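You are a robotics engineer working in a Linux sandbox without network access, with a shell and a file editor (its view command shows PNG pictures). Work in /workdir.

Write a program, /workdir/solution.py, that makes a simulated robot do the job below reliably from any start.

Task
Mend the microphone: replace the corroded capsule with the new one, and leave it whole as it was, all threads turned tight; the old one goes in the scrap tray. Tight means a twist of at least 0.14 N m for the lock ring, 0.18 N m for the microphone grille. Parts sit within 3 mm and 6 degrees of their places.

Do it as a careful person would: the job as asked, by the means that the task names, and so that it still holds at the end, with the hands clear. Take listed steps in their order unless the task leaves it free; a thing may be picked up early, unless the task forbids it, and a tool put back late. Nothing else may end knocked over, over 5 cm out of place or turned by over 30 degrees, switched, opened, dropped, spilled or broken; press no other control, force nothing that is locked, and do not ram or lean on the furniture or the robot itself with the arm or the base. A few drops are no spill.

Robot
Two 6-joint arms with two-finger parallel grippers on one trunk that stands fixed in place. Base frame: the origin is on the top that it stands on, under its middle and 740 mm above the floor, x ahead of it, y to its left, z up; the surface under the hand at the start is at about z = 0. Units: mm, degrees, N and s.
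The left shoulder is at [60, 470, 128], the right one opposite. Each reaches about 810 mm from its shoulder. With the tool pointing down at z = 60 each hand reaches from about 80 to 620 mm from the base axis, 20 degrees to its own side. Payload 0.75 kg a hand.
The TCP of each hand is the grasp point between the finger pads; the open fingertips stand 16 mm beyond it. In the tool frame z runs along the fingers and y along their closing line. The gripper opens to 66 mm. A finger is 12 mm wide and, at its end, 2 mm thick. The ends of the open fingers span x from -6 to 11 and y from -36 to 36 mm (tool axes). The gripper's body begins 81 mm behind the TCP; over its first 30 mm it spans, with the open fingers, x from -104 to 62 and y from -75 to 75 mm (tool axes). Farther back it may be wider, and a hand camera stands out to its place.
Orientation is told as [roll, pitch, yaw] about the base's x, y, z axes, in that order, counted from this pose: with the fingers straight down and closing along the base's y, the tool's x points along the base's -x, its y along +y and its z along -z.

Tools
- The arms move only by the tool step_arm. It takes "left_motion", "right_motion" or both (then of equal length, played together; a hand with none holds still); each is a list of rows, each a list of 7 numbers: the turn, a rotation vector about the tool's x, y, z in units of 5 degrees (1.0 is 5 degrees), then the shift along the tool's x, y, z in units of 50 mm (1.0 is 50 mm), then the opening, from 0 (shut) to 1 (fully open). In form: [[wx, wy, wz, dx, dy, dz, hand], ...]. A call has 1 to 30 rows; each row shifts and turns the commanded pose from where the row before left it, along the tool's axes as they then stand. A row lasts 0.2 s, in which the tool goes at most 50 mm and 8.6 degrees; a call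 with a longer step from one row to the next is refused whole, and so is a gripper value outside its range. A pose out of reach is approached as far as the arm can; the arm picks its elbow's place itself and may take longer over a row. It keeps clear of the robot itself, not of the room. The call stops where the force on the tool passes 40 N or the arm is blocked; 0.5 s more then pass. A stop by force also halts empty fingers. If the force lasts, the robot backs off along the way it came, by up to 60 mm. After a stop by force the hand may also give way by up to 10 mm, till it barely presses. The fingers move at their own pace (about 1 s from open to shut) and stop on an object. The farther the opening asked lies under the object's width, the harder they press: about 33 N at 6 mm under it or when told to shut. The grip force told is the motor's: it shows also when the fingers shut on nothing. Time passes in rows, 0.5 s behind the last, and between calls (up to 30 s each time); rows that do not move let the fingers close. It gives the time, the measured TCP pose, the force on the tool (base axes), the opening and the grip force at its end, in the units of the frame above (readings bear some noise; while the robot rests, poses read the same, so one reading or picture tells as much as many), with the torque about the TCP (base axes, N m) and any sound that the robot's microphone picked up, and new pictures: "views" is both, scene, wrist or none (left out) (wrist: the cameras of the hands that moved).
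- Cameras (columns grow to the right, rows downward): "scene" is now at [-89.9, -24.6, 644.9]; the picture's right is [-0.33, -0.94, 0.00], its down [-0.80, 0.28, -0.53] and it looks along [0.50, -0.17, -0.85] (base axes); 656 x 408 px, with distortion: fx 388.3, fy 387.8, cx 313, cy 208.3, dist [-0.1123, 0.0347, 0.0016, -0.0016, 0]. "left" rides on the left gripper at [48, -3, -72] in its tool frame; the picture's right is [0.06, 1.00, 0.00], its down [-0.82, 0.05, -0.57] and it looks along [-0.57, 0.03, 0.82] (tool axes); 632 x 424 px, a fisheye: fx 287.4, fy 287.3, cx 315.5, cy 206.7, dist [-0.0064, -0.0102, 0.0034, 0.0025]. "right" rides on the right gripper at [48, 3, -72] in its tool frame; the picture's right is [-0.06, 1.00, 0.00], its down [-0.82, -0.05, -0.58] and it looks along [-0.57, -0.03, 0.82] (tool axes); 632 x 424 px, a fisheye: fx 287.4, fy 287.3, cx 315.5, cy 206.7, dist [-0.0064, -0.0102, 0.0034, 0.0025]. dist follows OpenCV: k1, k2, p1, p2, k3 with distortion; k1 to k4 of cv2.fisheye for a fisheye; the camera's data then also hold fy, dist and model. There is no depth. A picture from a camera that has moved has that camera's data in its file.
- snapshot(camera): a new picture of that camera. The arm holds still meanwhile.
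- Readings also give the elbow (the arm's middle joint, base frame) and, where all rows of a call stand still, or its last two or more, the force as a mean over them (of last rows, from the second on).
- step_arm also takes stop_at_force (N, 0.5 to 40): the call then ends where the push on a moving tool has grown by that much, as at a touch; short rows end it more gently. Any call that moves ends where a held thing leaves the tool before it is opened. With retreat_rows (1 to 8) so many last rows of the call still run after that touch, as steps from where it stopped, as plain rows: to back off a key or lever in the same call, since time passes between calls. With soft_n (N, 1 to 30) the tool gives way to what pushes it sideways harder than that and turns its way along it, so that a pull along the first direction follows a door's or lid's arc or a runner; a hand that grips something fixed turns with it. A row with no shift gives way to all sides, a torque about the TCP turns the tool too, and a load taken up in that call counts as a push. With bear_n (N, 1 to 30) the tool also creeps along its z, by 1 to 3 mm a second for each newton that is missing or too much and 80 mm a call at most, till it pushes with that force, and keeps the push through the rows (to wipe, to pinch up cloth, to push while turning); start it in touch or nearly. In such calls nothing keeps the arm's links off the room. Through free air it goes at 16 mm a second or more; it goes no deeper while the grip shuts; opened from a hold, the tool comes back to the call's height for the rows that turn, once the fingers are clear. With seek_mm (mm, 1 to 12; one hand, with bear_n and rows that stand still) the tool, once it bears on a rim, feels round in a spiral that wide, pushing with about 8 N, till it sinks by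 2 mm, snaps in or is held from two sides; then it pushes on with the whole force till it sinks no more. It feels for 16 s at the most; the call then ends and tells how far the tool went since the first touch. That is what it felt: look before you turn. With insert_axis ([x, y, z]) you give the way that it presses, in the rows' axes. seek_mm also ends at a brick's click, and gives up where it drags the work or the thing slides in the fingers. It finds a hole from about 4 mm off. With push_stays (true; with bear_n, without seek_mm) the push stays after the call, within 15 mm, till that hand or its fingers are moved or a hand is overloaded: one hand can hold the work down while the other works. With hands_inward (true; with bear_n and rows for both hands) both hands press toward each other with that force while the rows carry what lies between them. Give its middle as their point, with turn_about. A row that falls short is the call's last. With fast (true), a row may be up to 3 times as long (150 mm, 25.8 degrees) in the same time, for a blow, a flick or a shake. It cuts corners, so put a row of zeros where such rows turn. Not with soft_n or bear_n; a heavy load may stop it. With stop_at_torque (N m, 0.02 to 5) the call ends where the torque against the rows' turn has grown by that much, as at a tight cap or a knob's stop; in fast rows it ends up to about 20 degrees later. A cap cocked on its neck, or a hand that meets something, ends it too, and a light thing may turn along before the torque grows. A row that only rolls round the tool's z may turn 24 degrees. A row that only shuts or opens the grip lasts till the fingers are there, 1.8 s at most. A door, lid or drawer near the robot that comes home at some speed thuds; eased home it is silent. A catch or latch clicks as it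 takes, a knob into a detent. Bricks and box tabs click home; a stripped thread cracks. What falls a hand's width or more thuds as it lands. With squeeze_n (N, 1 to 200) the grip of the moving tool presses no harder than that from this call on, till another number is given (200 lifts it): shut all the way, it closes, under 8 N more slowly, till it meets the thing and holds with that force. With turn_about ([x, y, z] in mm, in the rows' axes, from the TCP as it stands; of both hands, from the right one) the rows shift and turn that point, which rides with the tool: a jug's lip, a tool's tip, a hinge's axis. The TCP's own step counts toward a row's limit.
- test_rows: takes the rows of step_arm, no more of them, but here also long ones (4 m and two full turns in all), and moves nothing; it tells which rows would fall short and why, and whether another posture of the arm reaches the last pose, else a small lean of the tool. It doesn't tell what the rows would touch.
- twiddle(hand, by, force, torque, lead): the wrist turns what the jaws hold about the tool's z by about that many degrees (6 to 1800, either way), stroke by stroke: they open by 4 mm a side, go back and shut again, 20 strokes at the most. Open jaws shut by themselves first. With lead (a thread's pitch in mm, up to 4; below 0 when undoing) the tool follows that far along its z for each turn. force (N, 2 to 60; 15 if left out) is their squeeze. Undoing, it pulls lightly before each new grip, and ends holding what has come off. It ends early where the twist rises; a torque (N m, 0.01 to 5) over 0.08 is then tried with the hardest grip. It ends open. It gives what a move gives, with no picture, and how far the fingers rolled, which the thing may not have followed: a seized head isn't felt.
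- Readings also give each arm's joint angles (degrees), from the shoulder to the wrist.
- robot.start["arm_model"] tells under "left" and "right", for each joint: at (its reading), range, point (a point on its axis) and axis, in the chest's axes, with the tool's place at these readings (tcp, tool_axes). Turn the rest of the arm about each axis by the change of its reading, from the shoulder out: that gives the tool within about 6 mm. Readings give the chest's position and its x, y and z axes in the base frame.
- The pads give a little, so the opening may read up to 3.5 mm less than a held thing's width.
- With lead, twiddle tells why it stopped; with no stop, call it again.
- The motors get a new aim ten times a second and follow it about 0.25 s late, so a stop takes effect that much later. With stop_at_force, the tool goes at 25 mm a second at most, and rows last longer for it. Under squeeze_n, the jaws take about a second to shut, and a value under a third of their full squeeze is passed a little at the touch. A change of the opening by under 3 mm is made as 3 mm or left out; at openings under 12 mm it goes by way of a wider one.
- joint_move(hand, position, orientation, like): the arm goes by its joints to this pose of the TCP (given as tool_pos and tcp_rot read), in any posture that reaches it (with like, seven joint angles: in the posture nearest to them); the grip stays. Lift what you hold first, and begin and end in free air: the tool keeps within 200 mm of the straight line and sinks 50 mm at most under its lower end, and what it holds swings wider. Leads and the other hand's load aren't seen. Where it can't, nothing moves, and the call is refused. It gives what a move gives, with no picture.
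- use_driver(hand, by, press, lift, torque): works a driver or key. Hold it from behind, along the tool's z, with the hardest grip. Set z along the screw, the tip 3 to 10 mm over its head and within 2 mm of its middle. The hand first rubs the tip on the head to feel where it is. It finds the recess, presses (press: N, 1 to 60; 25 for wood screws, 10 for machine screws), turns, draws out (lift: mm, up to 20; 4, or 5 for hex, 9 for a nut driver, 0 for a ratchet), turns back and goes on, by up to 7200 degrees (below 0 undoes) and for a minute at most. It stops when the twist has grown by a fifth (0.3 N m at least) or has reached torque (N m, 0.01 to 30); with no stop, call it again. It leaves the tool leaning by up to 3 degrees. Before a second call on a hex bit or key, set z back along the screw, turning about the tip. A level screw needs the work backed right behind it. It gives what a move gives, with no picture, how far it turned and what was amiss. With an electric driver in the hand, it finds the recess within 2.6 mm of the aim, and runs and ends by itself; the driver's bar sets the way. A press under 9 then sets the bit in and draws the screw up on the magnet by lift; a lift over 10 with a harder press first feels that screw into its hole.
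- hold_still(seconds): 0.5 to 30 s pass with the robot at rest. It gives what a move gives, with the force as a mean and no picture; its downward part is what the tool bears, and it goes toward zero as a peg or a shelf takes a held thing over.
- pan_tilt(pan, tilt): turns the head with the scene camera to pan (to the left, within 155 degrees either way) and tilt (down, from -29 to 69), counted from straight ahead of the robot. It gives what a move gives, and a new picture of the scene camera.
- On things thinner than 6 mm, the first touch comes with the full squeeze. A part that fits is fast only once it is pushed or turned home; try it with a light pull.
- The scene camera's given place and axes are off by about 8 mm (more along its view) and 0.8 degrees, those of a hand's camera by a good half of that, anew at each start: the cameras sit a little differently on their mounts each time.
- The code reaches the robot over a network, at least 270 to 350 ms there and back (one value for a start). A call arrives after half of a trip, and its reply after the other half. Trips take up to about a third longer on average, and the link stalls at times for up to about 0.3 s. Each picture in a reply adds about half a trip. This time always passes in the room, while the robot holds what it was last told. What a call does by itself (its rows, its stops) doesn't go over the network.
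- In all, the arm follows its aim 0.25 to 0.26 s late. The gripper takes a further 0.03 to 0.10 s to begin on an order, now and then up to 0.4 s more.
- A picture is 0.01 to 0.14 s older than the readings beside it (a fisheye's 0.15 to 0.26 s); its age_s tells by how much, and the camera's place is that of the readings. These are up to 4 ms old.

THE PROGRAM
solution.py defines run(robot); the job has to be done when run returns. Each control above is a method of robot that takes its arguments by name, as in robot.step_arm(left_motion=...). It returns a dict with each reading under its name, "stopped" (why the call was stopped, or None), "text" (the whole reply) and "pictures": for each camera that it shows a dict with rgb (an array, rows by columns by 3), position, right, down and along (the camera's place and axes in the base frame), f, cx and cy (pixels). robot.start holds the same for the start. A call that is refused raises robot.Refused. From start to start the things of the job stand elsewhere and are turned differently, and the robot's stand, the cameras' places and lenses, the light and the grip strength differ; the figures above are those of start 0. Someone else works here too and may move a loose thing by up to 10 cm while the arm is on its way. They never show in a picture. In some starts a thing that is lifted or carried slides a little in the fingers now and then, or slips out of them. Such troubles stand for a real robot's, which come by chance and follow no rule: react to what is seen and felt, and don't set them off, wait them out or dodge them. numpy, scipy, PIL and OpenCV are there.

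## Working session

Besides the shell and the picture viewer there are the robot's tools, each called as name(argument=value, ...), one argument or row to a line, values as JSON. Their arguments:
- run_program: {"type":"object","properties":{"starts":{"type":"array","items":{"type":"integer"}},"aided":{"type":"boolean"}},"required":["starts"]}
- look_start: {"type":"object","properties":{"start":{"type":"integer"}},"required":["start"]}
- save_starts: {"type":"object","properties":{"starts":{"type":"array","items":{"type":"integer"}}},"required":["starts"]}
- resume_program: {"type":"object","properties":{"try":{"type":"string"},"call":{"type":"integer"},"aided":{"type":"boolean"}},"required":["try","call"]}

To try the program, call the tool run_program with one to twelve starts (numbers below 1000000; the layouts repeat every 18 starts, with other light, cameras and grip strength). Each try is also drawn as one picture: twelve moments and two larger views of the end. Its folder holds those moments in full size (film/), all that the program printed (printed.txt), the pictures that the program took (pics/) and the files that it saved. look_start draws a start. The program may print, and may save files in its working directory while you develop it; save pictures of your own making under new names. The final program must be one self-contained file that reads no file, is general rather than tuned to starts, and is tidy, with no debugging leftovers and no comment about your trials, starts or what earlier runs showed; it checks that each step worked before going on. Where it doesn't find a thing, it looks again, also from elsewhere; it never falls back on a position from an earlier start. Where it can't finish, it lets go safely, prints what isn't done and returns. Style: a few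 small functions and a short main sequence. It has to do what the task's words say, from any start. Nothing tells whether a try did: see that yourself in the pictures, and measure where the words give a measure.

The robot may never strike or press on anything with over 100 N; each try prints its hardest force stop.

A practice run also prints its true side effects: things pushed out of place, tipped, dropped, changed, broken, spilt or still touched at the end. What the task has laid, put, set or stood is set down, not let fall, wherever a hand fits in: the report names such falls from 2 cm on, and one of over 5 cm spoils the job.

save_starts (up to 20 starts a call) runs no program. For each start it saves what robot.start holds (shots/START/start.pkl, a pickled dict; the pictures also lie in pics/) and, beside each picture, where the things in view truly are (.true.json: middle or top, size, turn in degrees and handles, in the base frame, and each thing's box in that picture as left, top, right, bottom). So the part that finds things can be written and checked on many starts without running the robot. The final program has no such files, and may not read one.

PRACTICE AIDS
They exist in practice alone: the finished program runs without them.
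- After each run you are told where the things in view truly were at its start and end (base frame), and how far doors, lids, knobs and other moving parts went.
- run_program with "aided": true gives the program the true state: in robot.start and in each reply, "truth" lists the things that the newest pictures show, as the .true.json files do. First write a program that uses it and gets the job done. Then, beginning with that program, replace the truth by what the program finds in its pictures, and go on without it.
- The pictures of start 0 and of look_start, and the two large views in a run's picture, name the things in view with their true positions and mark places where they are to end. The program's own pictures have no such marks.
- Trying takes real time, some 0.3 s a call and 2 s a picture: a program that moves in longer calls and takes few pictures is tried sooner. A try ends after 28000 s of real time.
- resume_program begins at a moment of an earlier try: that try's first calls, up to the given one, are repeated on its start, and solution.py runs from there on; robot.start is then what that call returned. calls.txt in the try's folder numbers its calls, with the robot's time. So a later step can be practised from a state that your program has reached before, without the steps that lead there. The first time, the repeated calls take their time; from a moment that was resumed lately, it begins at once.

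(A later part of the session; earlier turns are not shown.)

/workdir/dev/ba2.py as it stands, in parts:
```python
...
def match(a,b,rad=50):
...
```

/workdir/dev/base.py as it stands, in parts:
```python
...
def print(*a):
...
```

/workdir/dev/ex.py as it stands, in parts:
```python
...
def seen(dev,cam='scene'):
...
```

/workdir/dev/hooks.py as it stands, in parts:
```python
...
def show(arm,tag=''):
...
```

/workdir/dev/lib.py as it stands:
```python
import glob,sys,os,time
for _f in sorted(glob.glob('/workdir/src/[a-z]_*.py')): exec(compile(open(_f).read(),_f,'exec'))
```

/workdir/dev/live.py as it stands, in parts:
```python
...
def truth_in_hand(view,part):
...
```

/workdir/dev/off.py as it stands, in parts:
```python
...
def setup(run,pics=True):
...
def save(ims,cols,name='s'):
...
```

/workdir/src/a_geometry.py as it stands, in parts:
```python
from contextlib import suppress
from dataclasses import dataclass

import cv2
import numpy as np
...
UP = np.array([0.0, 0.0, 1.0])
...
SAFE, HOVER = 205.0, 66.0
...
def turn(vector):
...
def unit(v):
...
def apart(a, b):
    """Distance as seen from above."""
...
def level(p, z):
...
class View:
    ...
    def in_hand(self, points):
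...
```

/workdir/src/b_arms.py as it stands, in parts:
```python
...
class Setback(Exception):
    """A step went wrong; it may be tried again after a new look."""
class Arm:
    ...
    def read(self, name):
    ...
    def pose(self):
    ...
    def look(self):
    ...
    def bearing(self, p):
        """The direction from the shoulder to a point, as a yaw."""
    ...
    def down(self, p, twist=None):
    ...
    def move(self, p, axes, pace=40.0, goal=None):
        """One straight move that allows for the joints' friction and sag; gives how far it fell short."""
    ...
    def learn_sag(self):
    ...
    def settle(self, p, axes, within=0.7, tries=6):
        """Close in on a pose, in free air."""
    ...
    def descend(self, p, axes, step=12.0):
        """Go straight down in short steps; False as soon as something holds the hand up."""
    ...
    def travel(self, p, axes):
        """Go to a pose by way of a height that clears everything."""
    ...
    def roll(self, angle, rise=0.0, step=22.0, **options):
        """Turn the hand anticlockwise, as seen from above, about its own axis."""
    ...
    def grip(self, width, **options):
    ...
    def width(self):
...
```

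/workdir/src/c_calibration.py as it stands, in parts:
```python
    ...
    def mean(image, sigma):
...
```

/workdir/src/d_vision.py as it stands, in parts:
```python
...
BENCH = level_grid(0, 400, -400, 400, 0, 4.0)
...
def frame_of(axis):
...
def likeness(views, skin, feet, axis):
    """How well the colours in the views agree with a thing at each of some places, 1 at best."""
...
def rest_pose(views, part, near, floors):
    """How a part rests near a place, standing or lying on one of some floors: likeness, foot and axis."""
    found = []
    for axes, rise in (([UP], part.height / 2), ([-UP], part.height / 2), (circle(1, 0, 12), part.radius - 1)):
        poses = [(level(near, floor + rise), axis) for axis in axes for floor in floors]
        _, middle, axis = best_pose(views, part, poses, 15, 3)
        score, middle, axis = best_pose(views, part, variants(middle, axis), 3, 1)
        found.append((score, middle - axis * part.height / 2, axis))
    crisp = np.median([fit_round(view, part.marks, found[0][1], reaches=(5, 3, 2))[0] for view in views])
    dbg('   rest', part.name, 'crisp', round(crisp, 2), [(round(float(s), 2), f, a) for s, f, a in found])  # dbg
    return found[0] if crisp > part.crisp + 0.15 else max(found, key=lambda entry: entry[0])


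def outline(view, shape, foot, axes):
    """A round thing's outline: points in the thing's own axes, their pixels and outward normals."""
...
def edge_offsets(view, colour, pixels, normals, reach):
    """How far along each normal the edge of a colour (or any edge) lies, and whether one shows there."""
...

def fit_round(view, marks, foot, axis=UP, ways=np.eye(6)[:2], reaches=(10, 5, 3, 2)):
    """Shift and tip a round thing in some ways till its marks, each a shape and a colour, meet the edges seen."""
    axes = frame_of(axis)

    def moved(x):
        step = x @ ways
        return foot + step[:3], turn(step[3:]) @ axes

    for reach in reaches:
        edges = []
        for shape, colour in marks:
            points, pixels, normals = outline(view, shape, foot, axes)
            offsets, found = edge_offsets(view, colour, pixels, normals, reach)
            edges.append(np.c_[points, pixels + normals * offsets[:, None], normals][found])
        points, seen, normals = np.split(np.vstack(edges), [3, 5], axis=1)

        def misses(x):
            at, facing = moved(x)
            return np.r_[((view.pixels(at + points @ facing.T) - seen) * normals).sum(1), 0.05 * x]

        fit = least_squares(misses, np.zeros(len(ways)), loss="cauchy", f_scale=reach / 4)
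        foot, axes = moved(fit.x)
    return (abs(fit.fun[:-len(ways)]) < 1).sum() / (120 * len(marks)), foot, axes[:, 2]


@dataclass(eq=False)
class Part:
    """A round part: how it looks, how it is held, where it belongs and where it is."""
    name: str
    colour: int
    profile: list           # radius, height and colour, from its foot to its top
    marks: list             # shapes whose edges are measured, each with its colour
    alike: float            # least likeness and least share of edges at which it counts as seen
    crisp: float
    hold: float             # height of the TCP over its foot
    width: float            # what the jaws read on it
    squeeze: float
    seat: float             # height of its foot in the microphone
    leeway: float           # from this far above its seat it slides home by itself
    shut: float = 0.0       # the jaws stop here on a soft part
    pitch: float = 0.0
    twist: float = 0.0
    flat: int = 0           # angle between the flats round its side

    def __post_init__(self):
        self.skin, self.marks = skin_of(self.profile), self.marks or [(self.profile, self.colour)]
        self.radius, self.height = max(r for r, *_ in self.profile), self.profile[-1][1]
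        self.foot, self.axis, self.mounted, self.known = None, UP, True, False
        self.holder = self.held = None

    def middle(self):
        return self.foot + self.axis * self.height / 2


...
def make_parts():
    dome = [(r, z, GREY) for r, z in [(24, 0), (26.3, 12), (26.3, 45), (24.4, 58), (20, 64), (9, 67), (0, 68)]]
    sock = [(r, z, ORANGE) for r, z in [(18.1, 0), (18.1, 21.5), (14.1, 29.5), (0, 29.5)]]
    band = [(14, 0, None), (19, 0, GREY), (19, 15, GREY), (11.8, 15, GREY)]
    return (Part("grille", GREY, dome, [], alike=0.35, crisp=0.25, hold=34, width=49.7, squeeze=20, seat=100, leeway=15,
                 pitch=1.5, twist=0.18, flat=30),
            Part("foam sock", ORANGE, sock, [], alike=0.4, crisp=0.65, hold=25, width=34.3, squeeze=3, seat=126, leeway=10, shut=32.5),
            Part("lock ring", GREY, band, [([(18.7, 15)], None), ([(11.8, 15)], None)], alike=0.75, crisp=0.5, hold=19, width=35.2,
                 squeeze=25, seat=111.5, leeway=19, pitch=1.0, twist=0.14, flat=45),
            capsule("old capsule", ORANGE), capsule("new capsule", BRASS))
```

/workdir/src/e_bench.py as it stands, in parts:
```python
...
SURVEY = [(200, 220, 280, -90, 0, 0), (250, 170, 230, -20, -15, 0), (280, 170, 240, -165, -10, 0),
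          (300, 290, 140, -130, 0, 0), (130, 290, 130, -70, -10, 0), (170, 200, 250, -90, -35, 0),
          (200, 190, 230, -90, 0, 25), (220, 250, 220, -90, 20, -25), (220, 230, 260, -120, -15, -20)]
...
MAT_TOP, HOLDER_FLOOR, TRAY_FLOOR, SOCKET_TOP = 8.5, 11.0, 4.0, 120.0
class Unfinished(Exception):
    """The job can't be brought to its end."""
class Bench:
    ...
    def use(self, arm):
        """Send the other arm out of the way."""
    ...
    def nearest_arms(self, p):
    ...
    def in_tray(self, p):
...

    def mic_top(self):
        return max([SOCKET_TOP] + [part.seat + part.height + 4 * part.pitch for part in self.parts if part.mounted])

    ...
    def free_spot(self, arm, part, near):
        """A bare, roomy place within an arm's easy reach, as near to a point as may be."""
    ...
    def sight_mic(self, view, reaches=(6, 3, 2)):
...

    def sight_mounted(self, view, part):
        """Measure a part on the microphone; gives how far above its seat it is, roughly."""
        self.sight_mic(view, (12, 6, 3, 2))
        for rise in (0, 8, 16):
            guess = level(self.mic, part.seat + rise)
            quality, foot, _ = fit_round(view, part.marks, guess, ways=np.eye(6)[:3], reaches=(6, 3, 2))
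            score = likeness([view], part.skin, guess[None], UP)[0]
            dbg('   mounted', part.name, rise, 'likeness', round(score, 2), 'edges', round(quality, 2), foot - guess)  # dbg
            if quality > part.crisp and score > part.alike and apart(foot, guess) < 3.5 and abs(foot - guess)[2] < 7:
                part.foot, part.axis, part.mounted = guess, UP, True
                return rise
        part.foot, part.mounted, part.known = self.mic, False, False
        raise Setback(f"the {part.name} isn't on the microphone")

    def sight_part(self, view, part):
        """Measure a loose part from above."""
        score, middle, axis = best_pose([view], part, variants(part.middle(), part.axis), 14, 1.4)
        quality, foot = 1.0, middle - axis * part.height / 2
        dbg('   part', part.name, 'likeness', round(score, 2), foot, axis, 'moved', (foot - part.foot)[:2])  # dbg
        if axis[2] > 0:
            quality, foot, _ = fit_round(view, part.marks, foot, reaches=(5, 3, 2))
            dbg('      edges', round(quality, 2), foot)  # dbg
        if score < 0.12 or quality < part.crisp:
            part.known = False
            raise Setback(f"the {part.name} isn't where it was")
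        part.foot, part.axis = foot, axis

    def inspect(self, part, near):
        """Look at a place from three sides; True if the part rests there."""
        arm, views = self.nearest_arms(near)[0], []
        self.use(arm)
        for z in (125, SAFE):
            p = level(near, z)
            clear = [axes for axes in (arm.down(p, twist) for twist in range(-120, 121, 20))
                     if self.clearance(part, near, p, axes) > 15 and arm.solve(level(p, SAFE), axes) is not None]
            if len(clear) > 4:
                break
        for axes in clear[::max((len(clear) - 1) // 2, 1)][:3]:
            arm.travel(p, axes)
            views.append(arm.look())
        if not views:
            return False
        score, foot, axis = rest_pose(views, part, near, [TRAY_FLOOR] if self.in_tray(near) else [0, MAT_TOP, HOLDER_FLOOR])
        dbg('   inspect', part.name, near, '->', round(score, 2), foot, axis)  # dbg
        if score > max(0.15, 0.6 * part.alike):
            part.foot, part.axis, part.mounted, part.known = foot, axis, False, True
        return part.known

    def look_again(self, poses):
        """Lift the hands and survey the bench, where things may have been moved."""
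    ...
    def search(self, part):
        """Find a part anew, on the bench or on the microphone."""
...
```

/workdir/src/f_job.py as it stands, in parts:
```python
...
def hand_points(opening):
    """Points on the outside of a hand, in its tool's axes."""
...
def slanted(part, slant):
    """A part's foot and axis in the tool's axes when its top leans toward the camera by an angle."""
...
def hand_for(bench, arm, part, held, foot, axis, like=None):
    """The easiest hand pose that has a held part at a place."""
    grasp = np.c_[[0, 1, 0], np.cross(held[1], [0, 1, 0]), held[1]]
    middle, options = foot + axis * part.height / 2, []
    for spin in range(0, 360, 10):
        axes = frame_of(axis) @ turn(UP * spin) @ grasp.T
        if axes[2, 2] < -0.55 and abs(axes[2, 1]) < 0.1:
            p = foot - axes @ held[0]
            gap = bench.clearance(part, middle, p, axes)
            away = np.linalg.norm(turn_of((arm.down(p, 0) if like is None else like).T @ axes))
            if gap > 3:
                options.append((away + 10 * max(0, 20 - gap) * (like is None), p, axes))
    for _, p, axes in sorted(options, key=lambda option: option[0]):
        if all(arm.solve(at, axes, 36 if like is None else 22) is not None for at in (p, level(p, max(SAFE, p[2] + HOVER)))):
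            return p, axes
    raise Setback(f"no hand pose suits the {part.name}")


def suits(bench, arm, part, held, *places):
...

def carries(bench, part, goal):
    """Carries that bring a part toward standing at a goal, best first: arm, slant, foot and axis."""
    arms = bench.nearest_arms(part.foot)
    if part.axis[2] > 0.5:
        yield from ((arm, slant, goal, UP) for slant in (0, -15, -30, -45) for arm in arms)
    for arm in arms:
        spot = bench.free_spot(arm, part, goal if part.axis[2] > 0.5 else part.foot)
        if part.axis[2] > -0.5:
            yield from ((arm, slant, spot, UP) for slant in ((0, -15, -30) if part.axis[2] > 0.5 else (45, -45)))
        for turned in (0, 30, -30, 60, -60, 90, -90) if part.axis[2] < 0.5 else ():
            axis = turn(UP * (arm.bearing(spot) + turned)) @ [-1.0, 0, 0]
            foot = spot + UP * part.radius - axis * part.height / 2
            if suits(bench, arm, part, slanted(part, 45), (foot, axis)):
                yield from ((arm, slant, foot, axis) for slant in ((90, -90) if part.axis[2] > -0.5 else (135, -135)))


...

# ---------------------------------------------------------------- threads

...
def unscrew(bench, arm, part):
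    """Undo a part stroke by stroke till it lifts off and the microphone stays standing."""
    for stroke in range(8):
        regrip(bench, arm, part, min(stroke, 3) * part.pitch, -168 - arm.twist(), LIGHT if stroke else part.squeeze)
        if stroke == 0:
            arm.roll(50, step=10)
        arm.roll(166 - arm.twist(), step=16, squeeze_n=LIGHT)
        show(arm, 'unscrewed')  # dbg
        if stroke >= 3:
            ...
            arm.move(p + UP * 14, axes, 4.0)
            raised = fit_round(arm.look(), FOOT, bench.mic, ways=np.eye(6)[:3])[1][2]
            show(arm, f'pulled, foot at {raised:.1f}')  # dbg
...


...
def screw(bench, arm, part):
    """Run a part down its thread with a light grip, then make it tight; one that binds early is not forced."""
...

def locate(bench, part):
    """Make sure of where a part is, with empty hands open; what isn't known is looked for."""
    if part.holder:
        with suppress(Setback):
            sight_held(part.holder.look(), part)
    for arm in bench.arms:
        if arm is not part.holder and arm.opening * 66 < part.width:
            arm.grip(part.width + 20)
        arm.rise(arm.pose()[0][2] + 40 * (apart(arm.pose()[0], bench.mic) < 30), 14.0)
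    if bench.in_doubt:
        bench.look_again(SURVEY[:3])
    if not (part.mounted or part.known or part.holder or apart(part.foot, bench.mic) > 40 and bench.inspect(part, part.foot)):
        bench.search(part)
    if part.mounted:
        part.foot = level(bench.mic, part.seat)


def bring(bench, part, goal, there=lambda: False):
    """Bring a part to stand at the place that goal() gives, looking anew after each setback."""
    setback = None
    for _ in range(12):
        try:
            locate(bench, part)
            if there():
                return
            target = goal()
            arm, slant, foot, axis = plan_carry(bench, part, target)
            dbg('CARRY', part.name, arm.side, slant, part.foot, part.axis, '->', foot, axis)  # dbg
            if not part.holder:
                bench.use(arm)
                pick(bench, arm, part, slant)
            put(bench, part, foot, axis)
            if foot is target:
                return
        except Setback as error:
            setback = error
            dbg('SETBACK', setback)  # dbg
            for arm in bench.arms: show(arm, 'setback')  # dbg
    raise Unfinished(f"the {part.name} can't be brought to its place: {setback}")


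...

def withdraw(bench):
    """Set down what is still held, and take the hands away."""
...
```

```bash
cd /workdir; sed -n 104,113p runs/026_start0/dbg.txt | cut -c1-190; python - <<'EOF'
from PIL import Image
import numpy as np,re
L=open('runs/026_start0/dbg.txt').read().split('\n')
n=[re.search(r'\] (\d+_\w+)',l).group(1) for l in L[100:113] if re.search(r'\] (\d+_\w+) M',l)]
print(n)
ims=[np.array(Image.open(f'runs/026_start0/pics/{k}.png').convert('RGB')) for k in n[-2:]+['514_left','465_right']]
Image.fromarray(np.vstack([np.hstack(ims[:2]),np.hstack(ims[2:])])).save('pics/s.png')
EOF
```

```text
   mic [271.83  -5.75] moved [ 0.54 -0.46] 0.45
[199] entry t=377 l p=[270.9  -4.7 163.8] tw=4 F=[-0.3  0.5 -3.3] Tz=0.02 w=20.5 g=19.4  
[201] lowered 9.1 t=380 l p=[271.2  -5.4 155. ] tw=4 F=[-0.9 -1.6 10.9] Tz=0.03 w=20.5 g=19.2  
[205] lowered 1.7 t=386 l p=[270.9  -4.7 147.7] tw=4 F=[ 1.7 -4.3  1.5] Tz=-0.02 w=20.5 g=18.8  
      [208] 244_left M[275,-6,60]-74 N[275,-6,127]-139 F[98,-168,15]-72 R[302,-301,7]-118 G[147,-79,34]10 O[227,-193,22]-86
   mic [272.03  -5.85] moved [ 0.2 -0.1] 0.44
   mounted new capsule 0 likeness 0.36 edges 1.0 [-1.47  4.33  9.04]
   mounted new capsule 8 likeness 0.21 edges 1.0 [-1.47  4.33  1.04]
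   mounted new capsule 16 likeness 0.02 edges 0.47 [  9.73 -13.93 -58.44]
SETBACK the new capsule isn't on the microphone
['230_left', '244_left']
```

View /workdir/pics/s.png

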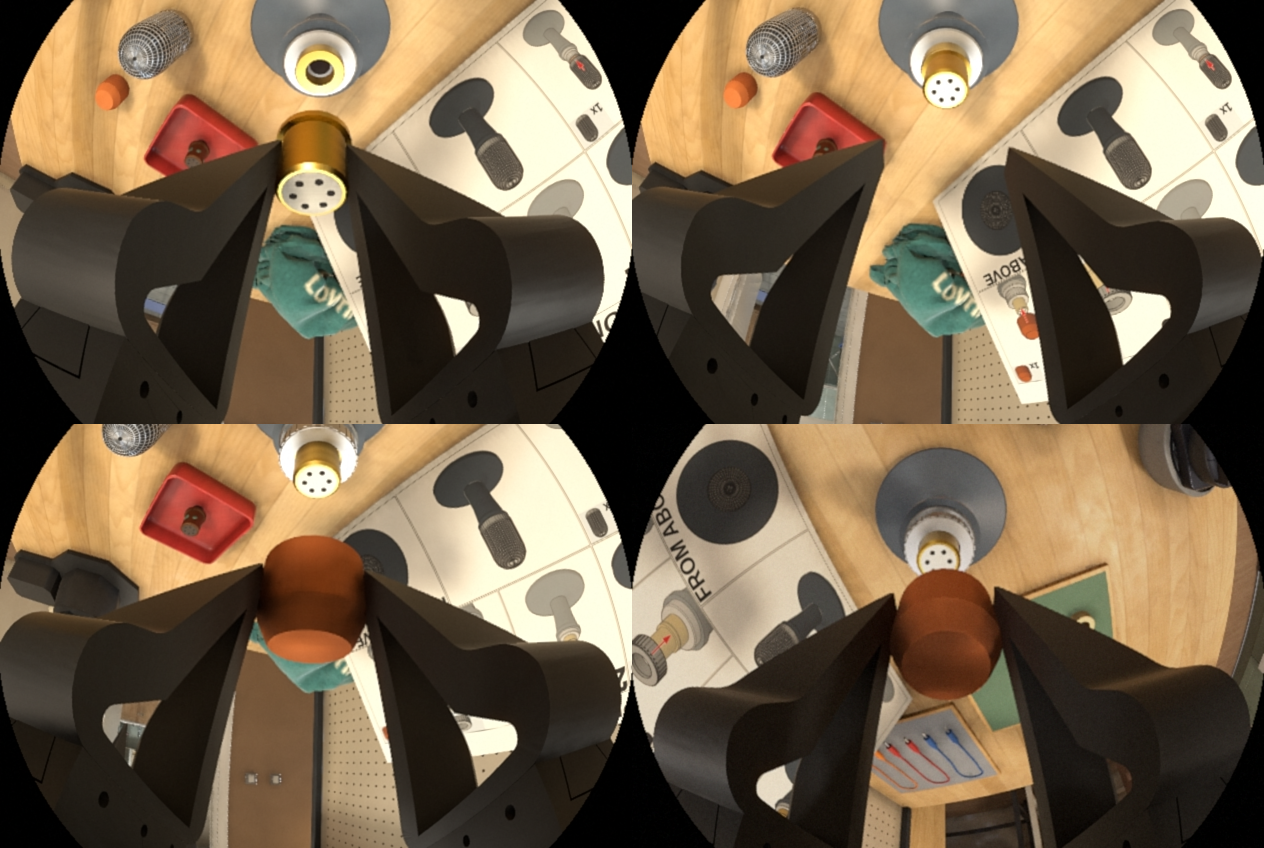

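```bash
cd /workdir/dev; grep -h "CARRY" ../runs/026_*/dbg.txt | grep -v " \(left\|right\) 0 " | cut -c1-150 | sort | uniq | head -30; cat > m2.py <<'EOF'
from off import *
import lib; lib.dbg=lambda *a:None
import re
NAMES={'grille':'grille','foam sock':'foam','lock ring':'ring','old capsule':'corroded','new capsule':'new caps'}
res={}
for run in sys.argv[1:]:
    L=open(f'/workdir/runs/{run}/dbg.txt').read().split('\n'); jobs={}
    for i,l in enumerate(L):
        m=re.match(r'   mounted (.*?) 0 lik',l)
        if m:
            n=int(re.search(r'\[(\d+)\]',L[i-2]).group(1)); mic=[float(x) for x in re.search(r'\[(.*?)\]',L[i-1]).group(1).split()]
            jobs[n]=(m.group(1),np.array(mic+[0]))
    log,arms,views=setup(run,set(jobs)); parts={p.name:p for p in make_parts()}
    for v in views[18:]:
        name,mic=jobs[v.n]; part=parts[name]
        t=[t for t in v.truth if NAMES[name] in t['name'] and 'centre' in t]
        tz=t[0]['centre'][2]-part.height/2-part.seat if t else -999
        guess=level(mic,part.seat); side=unit(np.cross(UP,guess-v.place))
        out=[]
        for rise in (0,8,16):
            q,f,_=fit_round(v,part.marks,guess+UP*rise,ways=np.c_[[side,UP],np.zeros((2,3))],reaches=(6,3,2))
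            out.append((q,(f-guess)@side,(f-guess)[2],likeness([v],part.skin,f[None],UP)[0]))
        res.setdefault((name,abs(tz)<2.5),[]).append((run[4:],v.n,round(tz),np.array(out)))
for (name,seated),rs in sorted(res.items()):
    if seated:
        a=np.array([r[3][0] for r in rs]); print(name,len(rs),'q',a[:,0].min().round(2),np.median(a[:,0]).round(2),'side',a[:,1].min().round(1),a[:,1].max().round(1),'z',np.percentile(a[:,2],[0,10,50,90,100]).round(1),'like',a[:,3].min().round(2),np.median(a[:,3]).round(2))
    else:
        for r in rs: print('  NOT',name,*r[:3],*r[3].round(2))
EOF
python m2.py 026_start{0,1,2,3,5,6,7,8,9,11,12,14} 027_start11
```

```text
CARRY foam sock left -30 [319.  82.   0.] [0. 0. 1.] -> [276.  -8. 126.] [0. 0. 1.]
CARRY foam sock left 135 [280.42 222.51  29.5 ] [ 0.  0. -1.] -> [275.39 209.99  26.6 ] [0.31 0.95 0.  ]
CARRY foam sock left 45 [281.1  219.83  26.6 ] [-0.89  0.46  0.  ] -> [280.  220.    8.5] [0. 0. 1.]
CARRY foam sock left 90 [258.61 216.05  25.6 ] [-0.99 -0.14  0.  ] -> [281.92 223.12  26.6 ] [-0.94  0.33  0.  ]
CARRY foam sock right -15 [291.2   -8.66 126.  ] [0. 0. 1.] -> [ 136. -160.    0.] [0. 0. 1.]
CARRY foam sock right 135 [ 299.93 -239.82   29.5 ] [ 0.  0. -1.] -> [ 304.12 -225.84   18.1 ] [-0.28 -0.96  0.  ]
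CARRY foam sock right 45 [ 298.65 -226.65   18.1 ] [-0. -1.  0.] -> [ 300. -240.    0.] [0. 0. 1.]
CARRY foam sock right 90 [ 290.43 -179.31   17.1 ] [0.24 0.97 0.  ] -> [ 304.12 -225.84   18.1 ] [-0.28 -0.96  0.  ]
CARRY new capsule left -15 [ 87. 112.   0.] [0. 0. 1.] -> [271.29  -5.29 109.  ] [0. 0. 1.]
CARRY new capsule left 45 [ 74.62 277.24  12.  ] [ 0.79 -0.62  0.  ] -> [236.  292.    8.5] [0. 0. 1.]
CARRY new capsule left 45 [159.25 156.    12.  ] [-1.  0.  0.] -> [136. 208.   0.] [0. 0. 1.]
CARRY old capsule right -15 [174.54  63.16 109.  ] [0. 0. 1.] -> [ 200. -132.    4.] [0. 0. 1.]
CARRY old capsule right -15 [211.36  49.55 109.  ] [0. 0. 1.] -> [ 248. -136.    4.] [0. 0. 1.]
  NOT foam sock start0 427 -126 [ 0.    0.    0.   -0.24] [ 0.02 -1.99  9.46 -0.18] [ 0.02  4.09 19.4  -0.16]
  NOT foam sock start11 329 -123 [ 0.    0.    0.   -0.26] [ 0.    0.    8.   -0.28] [ 0.    0.   16.   -0.28]
  NOT foam sock start11 330 12 [0.26 3.34 5.95 0.75] [ 0.28  4.94 13.42  0.82] [ 0.42  4.24 22.95  0.76]
foam sock 20 q 0.57 0.85 side -1.1 1.8 z [-2.2 -1.4 -0.4  1.1  1.6] like 0.75 0.82
grille 20 q 0.3 0.47 side -1.2 1.5 z [-1.8 -0.   0.8  1.8  1.9] like 0.44 0.62
lock ring 22 q 0.54 0.65 side -0.7 1.0 z [-0.8 -0.5  0.5  1.7  2.2] like 0.84 0.93
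new capsule 15 q 0.43 1.0 side -0.9 1.7 z [-0.8  0.6  1.9  2.5  2.6] like 0.24 0.34
old capsule 12 q 0.57 0.78 side -0.5 1.0 z [-2.5 -0.1  0.7  2.1  2.1] like 0.24 0.33
```

```bash
cd /workdir; cp -r src /tmp/src_before_hook; python - <<'EOF'
import re
def sub(f,a,b,n=1):
    s=open(f).read(); assert s.count(a)>=1,(f,a); assert n==0 or s.count(a)==n,(f,a,s.count(a)); open(f,'w').write(s.replace(a,b))
V,B,J='src/d_vision.py','src/e_bench.py','src/f_job.py'
# joint fit over several views
s=open(V).read(); a=s.index('def fit_round'); b=s.index('@dataclass')
s=s[:a]+'''def fit_round(views, marks, foot, axis=UP, ways=np.eye(6)[:2], reaches=(10, 5, 3, 2)):
    """Shift and tip a round thing in some ways till its marks, each a shape and a colour, meet the edges seen."""
    axes = frame_of(axis)

    def moved(x):
        step = x @ ways
        return foot + step[:3], turn(step[3:]) @ axes

    for reach in reaches:
        edges = []
        for view, (shape, colour) in product(views, marks):
            points, pixels, normals = outline(view, shape, foot, axes)
            offsets, found = edge_offsets(view, colour, pixels, normals, reach)
            edges.append((view, points[found], (pixels + normals * offsets[:, None])[found], normals[found]))

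        def misses(x):
            at, facing = moved(x)
            gaps = [((view.pixels(at + points @ facing.T) - seen) * normals).sum(1) for view, points, seen, normals in edges]
            return np.concatenate(gaps + [0.05 * x])

        fit = least_squares(misses, np.zeros(len(ways)), loss="cauchy", f_scale=reach / 4)
        foot, axes = moved(fit.x)
    return (abs(fit.fun[:-len(ways)]) < 1).sum() / (120 * len(edges)), foot, axes[:, 2]


'''+s[b:]
open(V,'w').write(s)
sub('src/a_geometry.py','from dataclasses import dataclass\n','from dataclasses import dataclass\nfrom itertools import product\n')
for f in (V,B,J):
    s=open(f).read(); s=s.replace('fit_round(view,','fit_round([view],').replace('fit_round(arm.look(),','fit_round([arm.look()],'); open(f,'w').write(s)
sub(V,'''    shut: float = 0.0       # the jaws stop here on a soft part
''','''    soft: bool = False
''')
sub(V,'''alike=0.4, crisp=0.65, hold=25, width=34.3, squeeze=3, seat=126, leeway=10, shut=32.5)''','''alike=0.5, crisp=0.5, hold=25, width=33, squeeze=1, seat=126, leeway=10, soft=True)''')
# bench
s=open(B).read(); a=s.index('    def sight_mounted'); b=s.index('    def sight_part')
s=s[:a]+'''    def sight_mounted(self, view, part):
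        """Check that a part is on the microphone; True if it is down on its seat."""
        self.sight_mic(view, (12, 6, 3, 2))
        part.foot, part.axis, part.mounted = level(self.mic, part.seat), UP, True
        ways = np.c_[[unit(np.cross(UP, part.foot - view.place)), UP], np.zeros((2, 3))]
        for rise in (0, 8, 16):
            quality, foot, _ = fit_round([view], part.marks, part.foot + UP * rise, ways=ways, reaches=(6, 3, 2))
            score = likeness([view], part.skin, foot[None], UP)[0]
            dbg('   mounted', part.name, rise, 'likeness', round(score, 2), 'edges', round(quality, 2), foot - part.foot)  # dbg
            true = quality > 0.8 * part.crisp and apart(foot, self.mic) < 3
            if score > part.alike and (true or part.soft):
                return true and foot[2] < part.seat + 4
        part.mounted = part.known = False
        raise Setback(f"the {part.name} isn't on the microphone")

'''+s[b:]
open(B,'w').write(s)
sub(B,'''        score, foot, axis = rest_pose(views, part, near, [TRAY_FLOOR] if self.in_tray(near) else [0, MAT_TOP, HOLDER_FLOOR])
''','''        score, foot, axis = rest_pose(views, part, near, self.floors(near))
''')
sub(B,'''    def mic_top(self):''','''    def floors(self, p):
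        """The heights that a thing near a place may rest on."""
        mat = (self.floor[apart(BENCH, p) < 45] > 0).mean()
        return [TRAY_FLOOR] if self.in_tray(p) else [0] * (mat < 0.6) + [MAT_TOP, HOLDER_FLOOR] * (mat > 0.05)

    def mic_top(self):''')
sub(B,"mat = (self.floor[apart(BENCH, p) < 45] > 0).mean()","mat = float((self.floor[apart(BENCH, p) < 45] > 0).mean())")
# job
s=open(J).read(); a=s.index('def carries'); b=s.index('# ---------------------------------------------------------------- threads')
s=s[:a]+'''def rests(bench, arm, part, near, tilt):
    """Ways to set a part down at a free spot: upright, upside down, or lying so that it can be stood up."""
    spot = bench.free_spot(arm, part, near)
    if tilt != 90:
        yield (spot + UP * part.height, -UP) if tilt else (spot, UP)
        return
    for heading in (0, 30, -30, 60, -60, 90, -90):
        axis = turn(UP * (arm.bearing(spot) + heading)) @ [-1.0, 0, 0]
        foot = spot + UP * part.radius - axis * part.height / 2
        if suits(bench, arm, part, slanted(part, 45), (foot, axis)):
            yield foot, axis


def carries(bench, part, goal):
    """Carries that bring a part toward standing at a goal, best first: arm, slant, foot and axis."""
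    arms = [part.holder] if part.holder else bench.nearest_arms(part.foot)
    tilt = 90 - 90 * round(part.axis[2])
    if not tilt and not part.holder:
        yield from ((arm, slant, goal, UP) for slant in (0, -15, -30, -45) for arm in arms)
    for after, arm in product(sorted({max(tilt - 90, 0), tilt}), arms):
        for foot, axis in rests(bench, arm, part, part.foot if tilt else goal, after):
            for extra, sign in product((0, -15, -30, -45, 30, 45) if after == tilt else (0,), (1, -1) if tilt == 90 else (1,)):
                yield arm, sign * ((tilt + after) / 2 + extra), foot, axis


def plan_carry(bench, part, goal):
    for arm, slant, foot, axis in carries(bench, part, goal):
        places = [(foot, axis)] + [(part.foot, part.axis)] * (not part.holder)
        if suits(bench, arm, part, part.held if part.holder else slanted(part, slant), *places):
            return arm, slant, foot, axis
    raise Unfinished(f"no hand can get at the {part.name}")


def hover(p, axes, at_mic):
    """The place to look from before a hand goes down; a slanted one draws back to see the microphone's foot."""
    return p + UP * HOVER - level(axes[:, 2], 0) * (p[2] + HOVER) * at_mic


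def close_on(arm, part, squeeze):
    """Shut the fingers on a part; gives how much wider than its width they stay."""
    excess = arm.grip(0, squeeze_n=squeeze) - part.width
    show(arm, 'closed on ' + part.name)  # dbg
    if not -part.give() < excess < 5:
        raise Setback(f"the fingers missed the {part.name}")
    return excess


def grip_true(arm, part, slant):
    """Grip a part across two of its flats and without squashing it, if a few tries allow."""
    for _ in range(3):
        if -3 < close_on(arm, part, part.squeeze) < (1 if part.flat and not slant else 5):
            return
        arm.grip(part.width + 12)
        arm.roll(-np.copysign(part.flat / 4, arm.twist()))
    close_on(arm, part, part.squeeze)


def pick(bench, arm, part, slant):
    """Take a part from the bench or off the microphone."""
    held = slanted(part, slant)
    p, axes = hand_for(bench, arm, part, held, part.foot, part.axis)
    arm.opening = min(1.0, (part.width + 20) / 66)
    arm.travel(hover(p, axes, part.mounted), axes)
    part.known = False
    (bench.sight_mounted if part.mounted else bench.sight_part)(arm.look(), part)
    p, axes = hand_for(bench, arm, part, held, part.foot, part.axis, like=axes)
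    floor = part.middle()[2] - (part.height / 2 if part.axis[2] else part.radius)
    p[2] += max(0, floor + 2.5 - (p + hand_points(part.width) @ axes.T)[:, 2].min())
    arm.settle(p + UP * min(HOVER, max(part.height, 2 * part.radius * (not part.axis[2])) + floor + 22 - p[2]), axes, 2.0)
    if not arm.descend(p, axes, 16.0):
        raise Setback(f"the hand met something on its way to the {part.name}")
    if part.mounted and part.pitch:
        unscrew(bench, arm, part)
    else:
        arm.settle(p, axes, 0.8, 8)
        grip_true(arm, part, slant)
        p, axes = arm.pose()
        held = axes.T @ (part.foot - p) * [1, 0, 1], unit(axes.T @ part.axis * [1, 0, 1])
    part.holder, part.held = arm, held
    if part.mounted:
        part.mounted = False
        arm.rise(bench.mic_top() + 6 + part.hold, 14.0)


def sight_held(view, part):
    """Check that a part is still in the fingers, and measure a ring that has slid in them."""
    (p, axes), held = view.tool, part.held
    foot, axis = view.in_hand(held[0]), axes @ held[1]
    if part.holder.width() < part.width - part.give() - 1:
        part.foot, part.holder = level(p, 0), None
        raise Setback(f"the {part.name} slipped out")
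    ways = np.r_[np.c_[axes.T, np.zeros((3, 3))], [[0, 0, 0, *axes[:, 1]]]]
    quality, foot, axis = fit_round([view], part.marks, foot, axis, ways, (12, 6, 3, 2))
    foot, axis = axes.T @ (foot - p), axes.T @ axis
    dbg('   in hand', part.name, round(quality, 2), 'shift', foot - held[0], 'pitch', np.degrees(np.arcsin(np.cross(held[1], axis)[1])).round(1), truth_in_hand(view, part))  # dbg
    if len(part.marks) > 1 and quality > 0.65:
        part.held = foot, axis


def lower(arm, p, axes):
    """Ease a held part down, wiggling it where it catches; gives how far above its place it stays."""
    for _ in range(3):
        with suppress(Setback):
            if arm.descend(p + UP * 2, axes, 10.0):
                arm.move(p - UP / 2, axes, 4.0)
        show(arm, f'lowered {arm.pose()[0][2] - p[2]:.1f}')  # dbg
        if arm.pose()[0][2] < p[2] + 6:
            break
        arm.roll(12, step=6)
        arm.roll(-12, step=6)
    return arm.pose()[0][2] - p[2]


def hook_on(bench, arm, part, axes):
    """Hook a soft sock over the capsule's edge, swing it upright and let it slide down between the fingers."""
    for aside, above, lean in ((5, 9, 18), (5, -1, 18), (-2, -2.5, 10), (-1, -7, 0)):
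        leant = turn(axes[:, 1] * -lean) @ axes
        p = level(bench.mic, bench.mic_top() + above) + np.cross(UP, axes[:, 1]) * aside - leant @ part.held[0]
        if above > 0:
            arm.settle(p, leant, 0.6, 10)
        else:
            with suppress(Setback):
                arm.move(p, leant, 3.0)
                arm.learn_sag()
    show(arm, 'hooked')  # dbg
    arm.grip(part.width + 6)


def smooth_down(bench, part):
    """Pinch the sock and stroke it down, from another side each time, till it is seen to sit."""
    arm, p = bench.nearest_arms(bench.mic)[0], level(bench.mic, part.seat + part.hold)
    bench.use(arm)
    for twist in (90, 0, 45, -45):
        axes, arm.opening = arm.down(p, twist), 1.0
        arm.travel(p + UP * HOVER, axes)
        arm.settle(p + UP * 38, axes, 2.0)
        arm.settle(p + UP * 10, axes, 1.0)
        arm.grip(0, squeeze_n=part.squeeze)
        with suppress(Setback):
            arm.move(p, axes, 3.0)
        show(arm, 'stroked')  # dbg
        arm.grip(part.width + 6)
        arm.grip(66)
        arm.rise(p[2] + HOVER)
        if bench.sight_mounted(arm.look(), part):
            return True
    return False


def put(bench, part, foot, axis):
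    """Set a held part down, on the microphone or elsewhere, and see that it is there."""
    arm, on_mic = part.holder, apart(foot, bench.mic) < 20
    p, axes = hand_for(bench, arm, part, part.held, foot, axis)
    arm.travel(hover(p, axes, on_mic), axes)
    view = arm.look()
    sight_held(view, part)
    if on_mic:
        bench.sight_mic(view, (12, 6, 3, 2))
        foot = level(bench.mic, foot[2])
    p, axes = hand_for(bench, arm, part, part.held, foot, axis, like=axes)
    if on_mic and part.soft:
        hook_on(bench, arm, part, axes)
    else:
        arm.settle(p + UP * (bench.mic_top() + 7 - foot[2] if on_mic else 12), axes, 0.6 if on_mic else 3.0, 10)
        show(arm, 'entry')  # dbg
        if lower(arm, p, axes) > (part.leeway if on_mic else 15):
            bench.room[apart(BENCH, foot) < 30], bench.in_doubt = 0, not on_mic
            raise Setback(f"the {part.name} doesn't go down")
    arm.grip(part.width + 20)
    part.foot, part.axis, part.mounted, part.holder = foot, axis, on_mic, None
    if on_mic and part.pitch:
        screw(bench, arm, part)
    arm.rise(p[2] + HOVER)
    arm.travel(hover(p, axes, on_mic), arm.pose()[1])
    if not on_mic:
        bench.sight_part(arm.look(), part)
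    elif not (smooth_down(bench, part) if part.soft else bench.sight_mounted(arm.look(), part)):
        raise Setback(f"the {part.name} isn't seated")
    part.known = True


'''+s[b:]
a=s.index('def locate'); b=s.index('def withdraw')
s=s[:a]+'''def locate(bench, part):
    """Make sure of where a part is, with empty hands open; what isn't known is looked for."""
    if part.holder:
        with suppress(Setback):
            sight_held(part.holder.look(), part)
    for arm in bench.arms:
        if arm is not part.holder and arm.opening * 66 < part.width:
            arm.grip(part.width + 20)
        if apart(arm.pose()[0], bench.mic) < 30:
            arm.rise(SAFE, 14.0)
    if bench.in_doubt:
        bench.look_again(SURVEY[:3])
    if not (part.mounted or part.known or part.holder or apart(part.foot, bench.mic) > 40 and bench.inspect(part, part.foot)):
        bench.search(part)
    if part.mounted:
        part.foot = level(bench.mic, part.seat)


def bring(bench, part, goal, there):
    """Carry a part toward the place that goal() gives till it is seen to be there(), looking anew after each setback."""
    setback = None
    for _ in range(14):
        try:
            locate(bench, part)
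            if part.known and there():
                return
            arm, slant, foot, axis = plan_carry(bench, part, goal())
            dbg('CARRY', part.name, arm.side, slant, part.foot, part.axis, '->', foot, axis)  # dbg
            if not part.holder:
                bench.use(arm)
                pick(bench, arm, part, slant)
            put(bench, part, foot, axis)
        except Setback as error:
            setback = error
            dbg('SETBACK', setback)  # dbg
            for arm in bench.arms: show(arm, 'setback')  # dbg
    raise Unfinished(f"the {part.name} can't be brought to its place: {setback}")


def park(bench, part):
    bring(bench, part, lambda: bench.free_spot(bench.nearest_arms(bench.mic)[0], part, bench.mic), lambda: not part.mounted)


def scrap(bench, part):
    bring(bench, part, lambda: level(bench.tray, TRAY_FLOOR), lambda: bench.in_tray(part.middle()))


def mount(bench, part):
    bring(bench, part, lambda: level(bench.mic, part.seat + 3.2 * part.pitch), lambda: part.mounted)


'''+s[b:]
open(J,'w').write(s)
sub(J,"grasp = np.c_[[0, 1, 0], np.cross(held[1], [0, 1, 0]), held[1]]\n    middle","grasp, middle")
sub(J,"grasp, middle, options = foot","grasp, middle, options = frame_of(held[1]), foot")
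sub(V,'''    def middle(self):''','''    def give(self):
        """How much less than its width the jaws may read on it."""
        return 9 if self.soft else 4.5

    def middle(self):''')
EOF
grep -n "def hand_for" -A6 src/f_job.py; cat > solution.py <<'EOF'
import sys; sys.path.insert(0,'/workdir/dev')
from live import run
EOF
cd dev; python fake.py 026_start0 026_start6 2>&1 | cut -c1-170
```

```text
18:def hand_for(bench, arm, part, held, foot, axis, like=None):
19-    """The easiest hand pose that has a held part at a place."""
20-    grasp, middle, options = frame_of(held[1]), foot + axis * part.height / 2, []
21-    for spin in range(0, 360, 10):
22-        axes = frame_of(axis) @ turn(UP * spin) @ grasp.T
23-        if axes[2, 2] < -0.55 and abs(axes[2, 1]) < 0.1:
24-            p = foot - axes @ held[0]
026_start0 [272.  -4.   0.] [ 224. -192.    0.]
   grille right 0 [148. -84.   0.] [0. 0. 1.] [65. 33. 60. -0. 87. -5.] [ 77.  17. 106.  -0.  57. -13.] 0.1
   foam sock right 0 [  96. -168.    0.] [0. 0. 1.] [65. 33. 57. -0. 90. -5.] [ 83.   4. 128.   0.  49.   3.] 0.1
   lock ring right 0 [ 300. -300.    0.] [0. 0. 1.] [65. 33. 60. -0. 87. -5.] [ 35.   3. 130.  -0.  47.  -5.] 0.1
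   old capsule right 0 [ 224. -192.    4.] [0. 0. 1.] [65. 33. 58. -0. 90. -5.] [ 59.   5. 122.  -0.  53.  -1.] 0.1
   new capsule left -15 [272.  -4. 109.] [0. 0. 1.] [ 86.   4. 127.  -0.  33.  -9.] [68. 23. 76. -4. 65.  5.] 0.2
-- [-0. -0. -1.]
   foam sock right 180.0 [  92.  -168.    29.5] [-0. -0. -1.] [ 80.  14. 114.   0.  52.  40.] [ 84.   4. 128.   0.  48.   4.] 0.2
   foam sock right 180.0 [  92.  -168.    29.5] [-0. -0. -1.] [ 84.   4. 128.   0.  48.   4.] [ 84.   4. 128.   0.  48.   4.] 0.2
   foam sock right 180.0 [  92.  -168.    29.5] [-0. -0. -1.] [ 84.   4. 128.   0.  48.   4.] [ 84.   4. 128.   0.  48.   4.] 0.2
   foam sock right 180.0 [  92.  -168.    29.5] [-0. -0. -1.] [ 84.   4. 128.   0.  48.   4.] [ 84.   4. 128.   0.  48.   4.] 0.2
-- [1. 0. 0.]
no hand can get at the foam sock
-- [0. 1. 0.]
no hand can get at the foam sock
-- [ 0. -1.  0.]
no hand can get at the foam sock
-- [-0. -0. -1.]
   grille right 135.0 [ 112.2  -160.65   26.3 ] [-0.59 -0.8   0.  ] [ 93.  -2. 144. -96.  23. 122.] [ 73.  28. 101.  14.  94.  15.] 0.1
   grille right 45.0 [  92. -188.    0.] [0. 0. 1.] [106.  -6. 156. -91.  34. 134.] [107.  18. 120. -35.  76. -33.] 0.1
   grille right 0 [272.  -4. 100.] [0. 0. 1.] [ 83.  -1. 131.   0.  50.   3.] [65. 33. 60. -0. 87. -5.] 0.1
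-- [1. 0. 0.]
   grille right 90.0 [  78.42 -156.83   26.3 ] [ 0.4  -0.92  0.  ] [ 82.  12. 114.  -0.  54. -98.] [ 84.   0. 129.  -0.  50. -29.] 0.1
   grille right 45.0 [  92. -188.    0.] [0. 0. 1.] [  60.   -6.  156.   91.   34. -134.] [107.  18. 120. -35.  76. -33.] 0.1
   grille right 0 [272.  -4. 100.] [0. 0. 1.] [ 83.  -1. 131.   0.  50.   3.] [65. 33. 60. -0. 87. -5.] 0.1
-- [0. 1. 0.]
   grille right 90.0 [  78.42 -156.83   26.3 ] [ 0.4  -0.92  0.  ] [ 80.  11. 115.   0.  54. 170.] [ 84.   0. 129.  -0.  50. -29.] 0.1
   grille right 45.0 [  92. -188.    0.] [0. 0. 1.] [  60.   -6.  156.   91.   34. -134.] [107.  18. 120. -35.  76. -33.] 0.1
   grille right 0 [272.  -4. 100.] [0. 0. 1.] [ 83.  -1. 131.   0.  50.   3.] [65. 33. 60. -0. 87. -5.] 0.1
-- [ 0. -1.  0.]
   grille right 45.0 [  92. -188.    0.] [0. 0. 1.] [  75.    2.  146.  136.   15. -148.] [107.  18. 120. -35.  76. -33.] 0.1
   grille right 0 [272.  -4. 100.] [0. 0. 1.] [ 83.  -1. 131.   0.  50.   3.] [65. 33. 60. -0. 87. -5.] 0.1
-- [-0. -0. -1.]
   lock ring right 180.0 [  92. -188.   15.] [-0. -0. -1.] [ 80.  15. 115.  -0.  51.   0.] [ 83.   2. 132.   0.  45.   3.] 0.2
   lock ring right 180.0 [  92. -188.   15.] [-0. -0. -1.] [ 83.   2. 132.   0.  45.   3.] [ 83.   2. 132.   0.  45.   3.] 0.2
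   lock ring right 180.0 [  92. -188.   15.] [-0. -0. -1.] [ 83.   2. 132.   0.  45.   3.] [ 83.   2. 132.   0.  45.   3.] 0.2
   lock ring right 180.0 [  92. -188.   15.] [-0. -0. -1.] [ 83.   2. 132.   0.  45.   3.] [ 83.   2. 132.   0.  45.   3.] 0.2
-- [1. 0. 0.]
   lock ring right 90.0 [  89.   -181.12   19.  ] [ 0.4  -0.92  0.  ] [  80.   13.  114.   -0.   53. -100.] [ 83.  -0. 132.  -0.  48. -30.] 0.1
   lock ring right 45.0 [  92. -188.    0.] [0. 0. 1.] [  57.   -5.  157.   92.   36. -139.] [108.  20. 120. -36.  74. -31.] 0.1
   lock ring right 0 [272.   -4.  111.5] [0. 0. 1.] [ 83.   2. 132.   0.  46.   3.] [65. 33. 60. -0. 87. -5.] 0.1
-- [0. 1. 0.]
   lock ring right 90.0 [  89.   -181.12   19.  ] [ 0.4  -0.92  0.  ] [ 80.  13. 113.   0.  53. 171.] [ 83.  -0. 132.  -0.  48. -30.] 0.1
   lock ring right 45.0 [  92. -188.    0.] [0. 0. 1.] [  57.   -5.  157.   92.   36. -139.] [108.  20. 120. -36.  74. -31.] 0.1
   lock ring right 0 [272.   -4.  111.5] [0. 0. 1.] [ 83.   2. 132.   0.  46.   3.] [65. 33. 60. -0. 87. -5.] 0.1
-- [ 0. -1.  0.]
   lock ring right 45.0 [  92. -188.    0.] [0. 0. 1.] [  74.    2.  148.  140.   18. -153.] [108.  20. 120. -36.  74. -31.] 0.1
   lock ring right 0 [272.   -4.  111.5] [0. 0. 1.] [ 83.   2. 132.   0.  46.   3.] [65. 33. 60. -0. 87. -5.] 0.1
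026_start6 [300. -16.   0.] [ 188. -180.    0.]
   grille right 0 [156. -48.   0.] [0. 0. 1.] [62. 33. 60.  2. 86. -4.] [77. 22. 97.  2. 59.  1.] 0.1
   foam sock right 0 [ 300. -248.    0.] [0. 0. 1.] [62. 33. 57.  2. 89. -4.] [ 42.   7. 123.   2.  48.  -3.] 0.1
   lock ring right 0 [ 264. -324.    0.] [0. 0. 1.] [62. 33. 61.  2. 85. -4.] [ 35.  -4. 140.   2.  43.  -1.] 0.1
   old capsule right 0 [ 188. -180.    4.] [0. 0. 1.] [62. 33. 58.  2. 88. -4.] [ 66.   3. 124.   2.  51.   0.] 0.1
   new capsule left 45.0 [ 92. 140.   0.] [0. 0. 1.] [  67.   27.  107.   14.   89. -166.] [69. 29. 99. 25. 90. 29.] 0.1
   new capsule left -15 [300. -16. 109.] [0. 0. 1.] [ 85.  -1. 133.  -4.  33.   7.] [64. 27. 68. -2. 69.  4.] 0.7
-- [-0. -0. -1.]
   foam sock right 135.0 [ 304.37 -233.91   18.1 ] [-0.3  -0.96  0.  ] [104.  18. 122. -54.  58. 136.] [ 52.  34.  93. -13.  95. -13.] 0.1
   foam sock right 45.0 [ 300. -248.    0.] [0. 0. 1.] [  22.    0.  150.   96.   31. -132.] [32. 34. 93. 18. 94. 22.] 0.1
   foam sock right 0 [300. -16. 126.] [0. 0. 1.] [ 42.   7. 123.   2.  48.  -3.] [62. 33. 57.  2. 89. -4.] 0.1
-- [1. 0. 0.]
no hand can get at the foam sock
-- [0. 1. 0.]
   foam sock right -75.0 [ 304.37 -233.91   18.1 ] [-0.3  -0.96  0.  ] [ 81.  22. 102.  -1.  70.  -3.] [ 37.   0. 134.  17.  33. 136.] 0.2
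   foam sock right 45.0 [ 300. -248.    0.] [0. 0. 1.] [  22.    0.  150.   96.   31. -132.] [32. 34. 93. 18. 94. 22.] 0.1
   foam sock right 0 [300. -16. 126.] [0. 0. 1.] [ 42.   7. 123.   2.  48.  -3.] [62. 33. 57.  2. 89. -4.] 0.1
-- [ 0. -1.  0.]
no hand can get at the foam sock
-- [-0. -0. -1.]
   grille right 180.0 [156. -36.  68.] [-0. -0. -1.] [ 80.  10. 113.   2.  56. -56.] [77. 23. 93.  2. 63.  1.] 0.1
   grille right 180.0 [156. -36.  68.] [-0. -0. -1.] [77. 23. 93.  2. 63.  1.] [77. 23. 93.  2. 63.  1.] 0.1
   grille right 180.0 [156. -36.  68.] [-0. -0. -1.] [77. 23. 93.  2. 63.  1.] [77. 23. 93.  2. 63.  1.] 0.1
   grille right 180.0 [156. -36.  68.] [-0. -0. -1.] [77. 23. 93.  2. 63.  1.] [77. 23. 93.  2. 63.  1.] 0.2
-- [1. 0. 0.]
   grille right -90.0 [178.95 -10.92  26.3 ] [-0.68 -0.74  0.  ] [ 82.  11. 114.   2.  53.  86.] [  77.   25.   92.    2.   61. -147.] 0.2
   grille right 45.0 [156. -36.   0.] [0. 0. 1.] [ 89.  15. 125. -81.  27. 118.] [ 93.  16. 123. -74.  34. -60.] 0.1
   grille right 0 [300. -16. 100.] [0. 0. 1.] [77. 24. 94.  2. 60.  1.] [62. 33. 60.  2. 86. -4.] 0.1
-- [0. 1. 0.]
no hand can get at the grille
-- [ 0. -1.  0.]
   grille right 75.0 [178.95 -10.92  26.3 ] [-0.68 -0.74  0.  ] [ 79.   5. 125.   6.  34. -10.] [ 80.  19. 105. -10.  43.  44.] 0.2
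   grille right 45.0 [156. -36.   0.] [0. 0. 1.] [ 89.  15. 125. -81.  27. 118.] [ 93.  16. 123. -74.  34. -60.] 0.1
   grille right 0 [300. -16. 100.] [0. 0. 1.] [77. 24. 94.  2. 60.  1.] [62. 33. 60.  2. 86. -4.] 0.1
-- [-0. -0. -1.]
   lock ring right 180.0 [156. -36.  15.] [-0. -0. -1.] [ 80.  14. 115.   2.  49. -56.] [77. 26. 95.  2. 57.  1.] 0.1
   lock ring right 180.0 [156. -36.  15.] [-0. -0. -1.] [77. 26. 95.  2. 57.  1.] [77. 26. 95.  2. 57.  1.] 0.1
   lock ring right 180.0 [156. -36.  15.] [-0. -0. -1.] [77. 26. 95.  2. 57.  1.] [77. 26. 95.  2. 57.  1.] 0.1
   lock ring right 180.0 [156. -36.  15.] [-0. -0. -1.] [77. 26. 95.  2. 57.  1.] [77. 26. 95.  2. 57.  1.] 0.1
-- [1. 0. 0.]
no hand can get at the lock ring
-- [0. 1. 0.]
   lock ring right -75.0 [161.06 -30.47  19.  ] [-0.68 -0.74  0.  ] [ 81.  22. 101.  -1.  70.  -3.] [  81.   18.  107.  -11.   41. -134.] 0.2
   lock ring right 45.0 [156. -36.   0.] [0. 0. 1.] [ 91.  15. 127. -84.  27. 123.] [ 93.  18. 123. -78.  33. -56.] 0.1
   lock ring right 0 [300.  -16.  111.5] [0. 0. 1.] [77. 26. 95.  2. 58.  1.] [62. 33. 61.  2. 85. -4.] 0.1
-- [ 0. -1.  0.]
no hand can get at the lock ring
```

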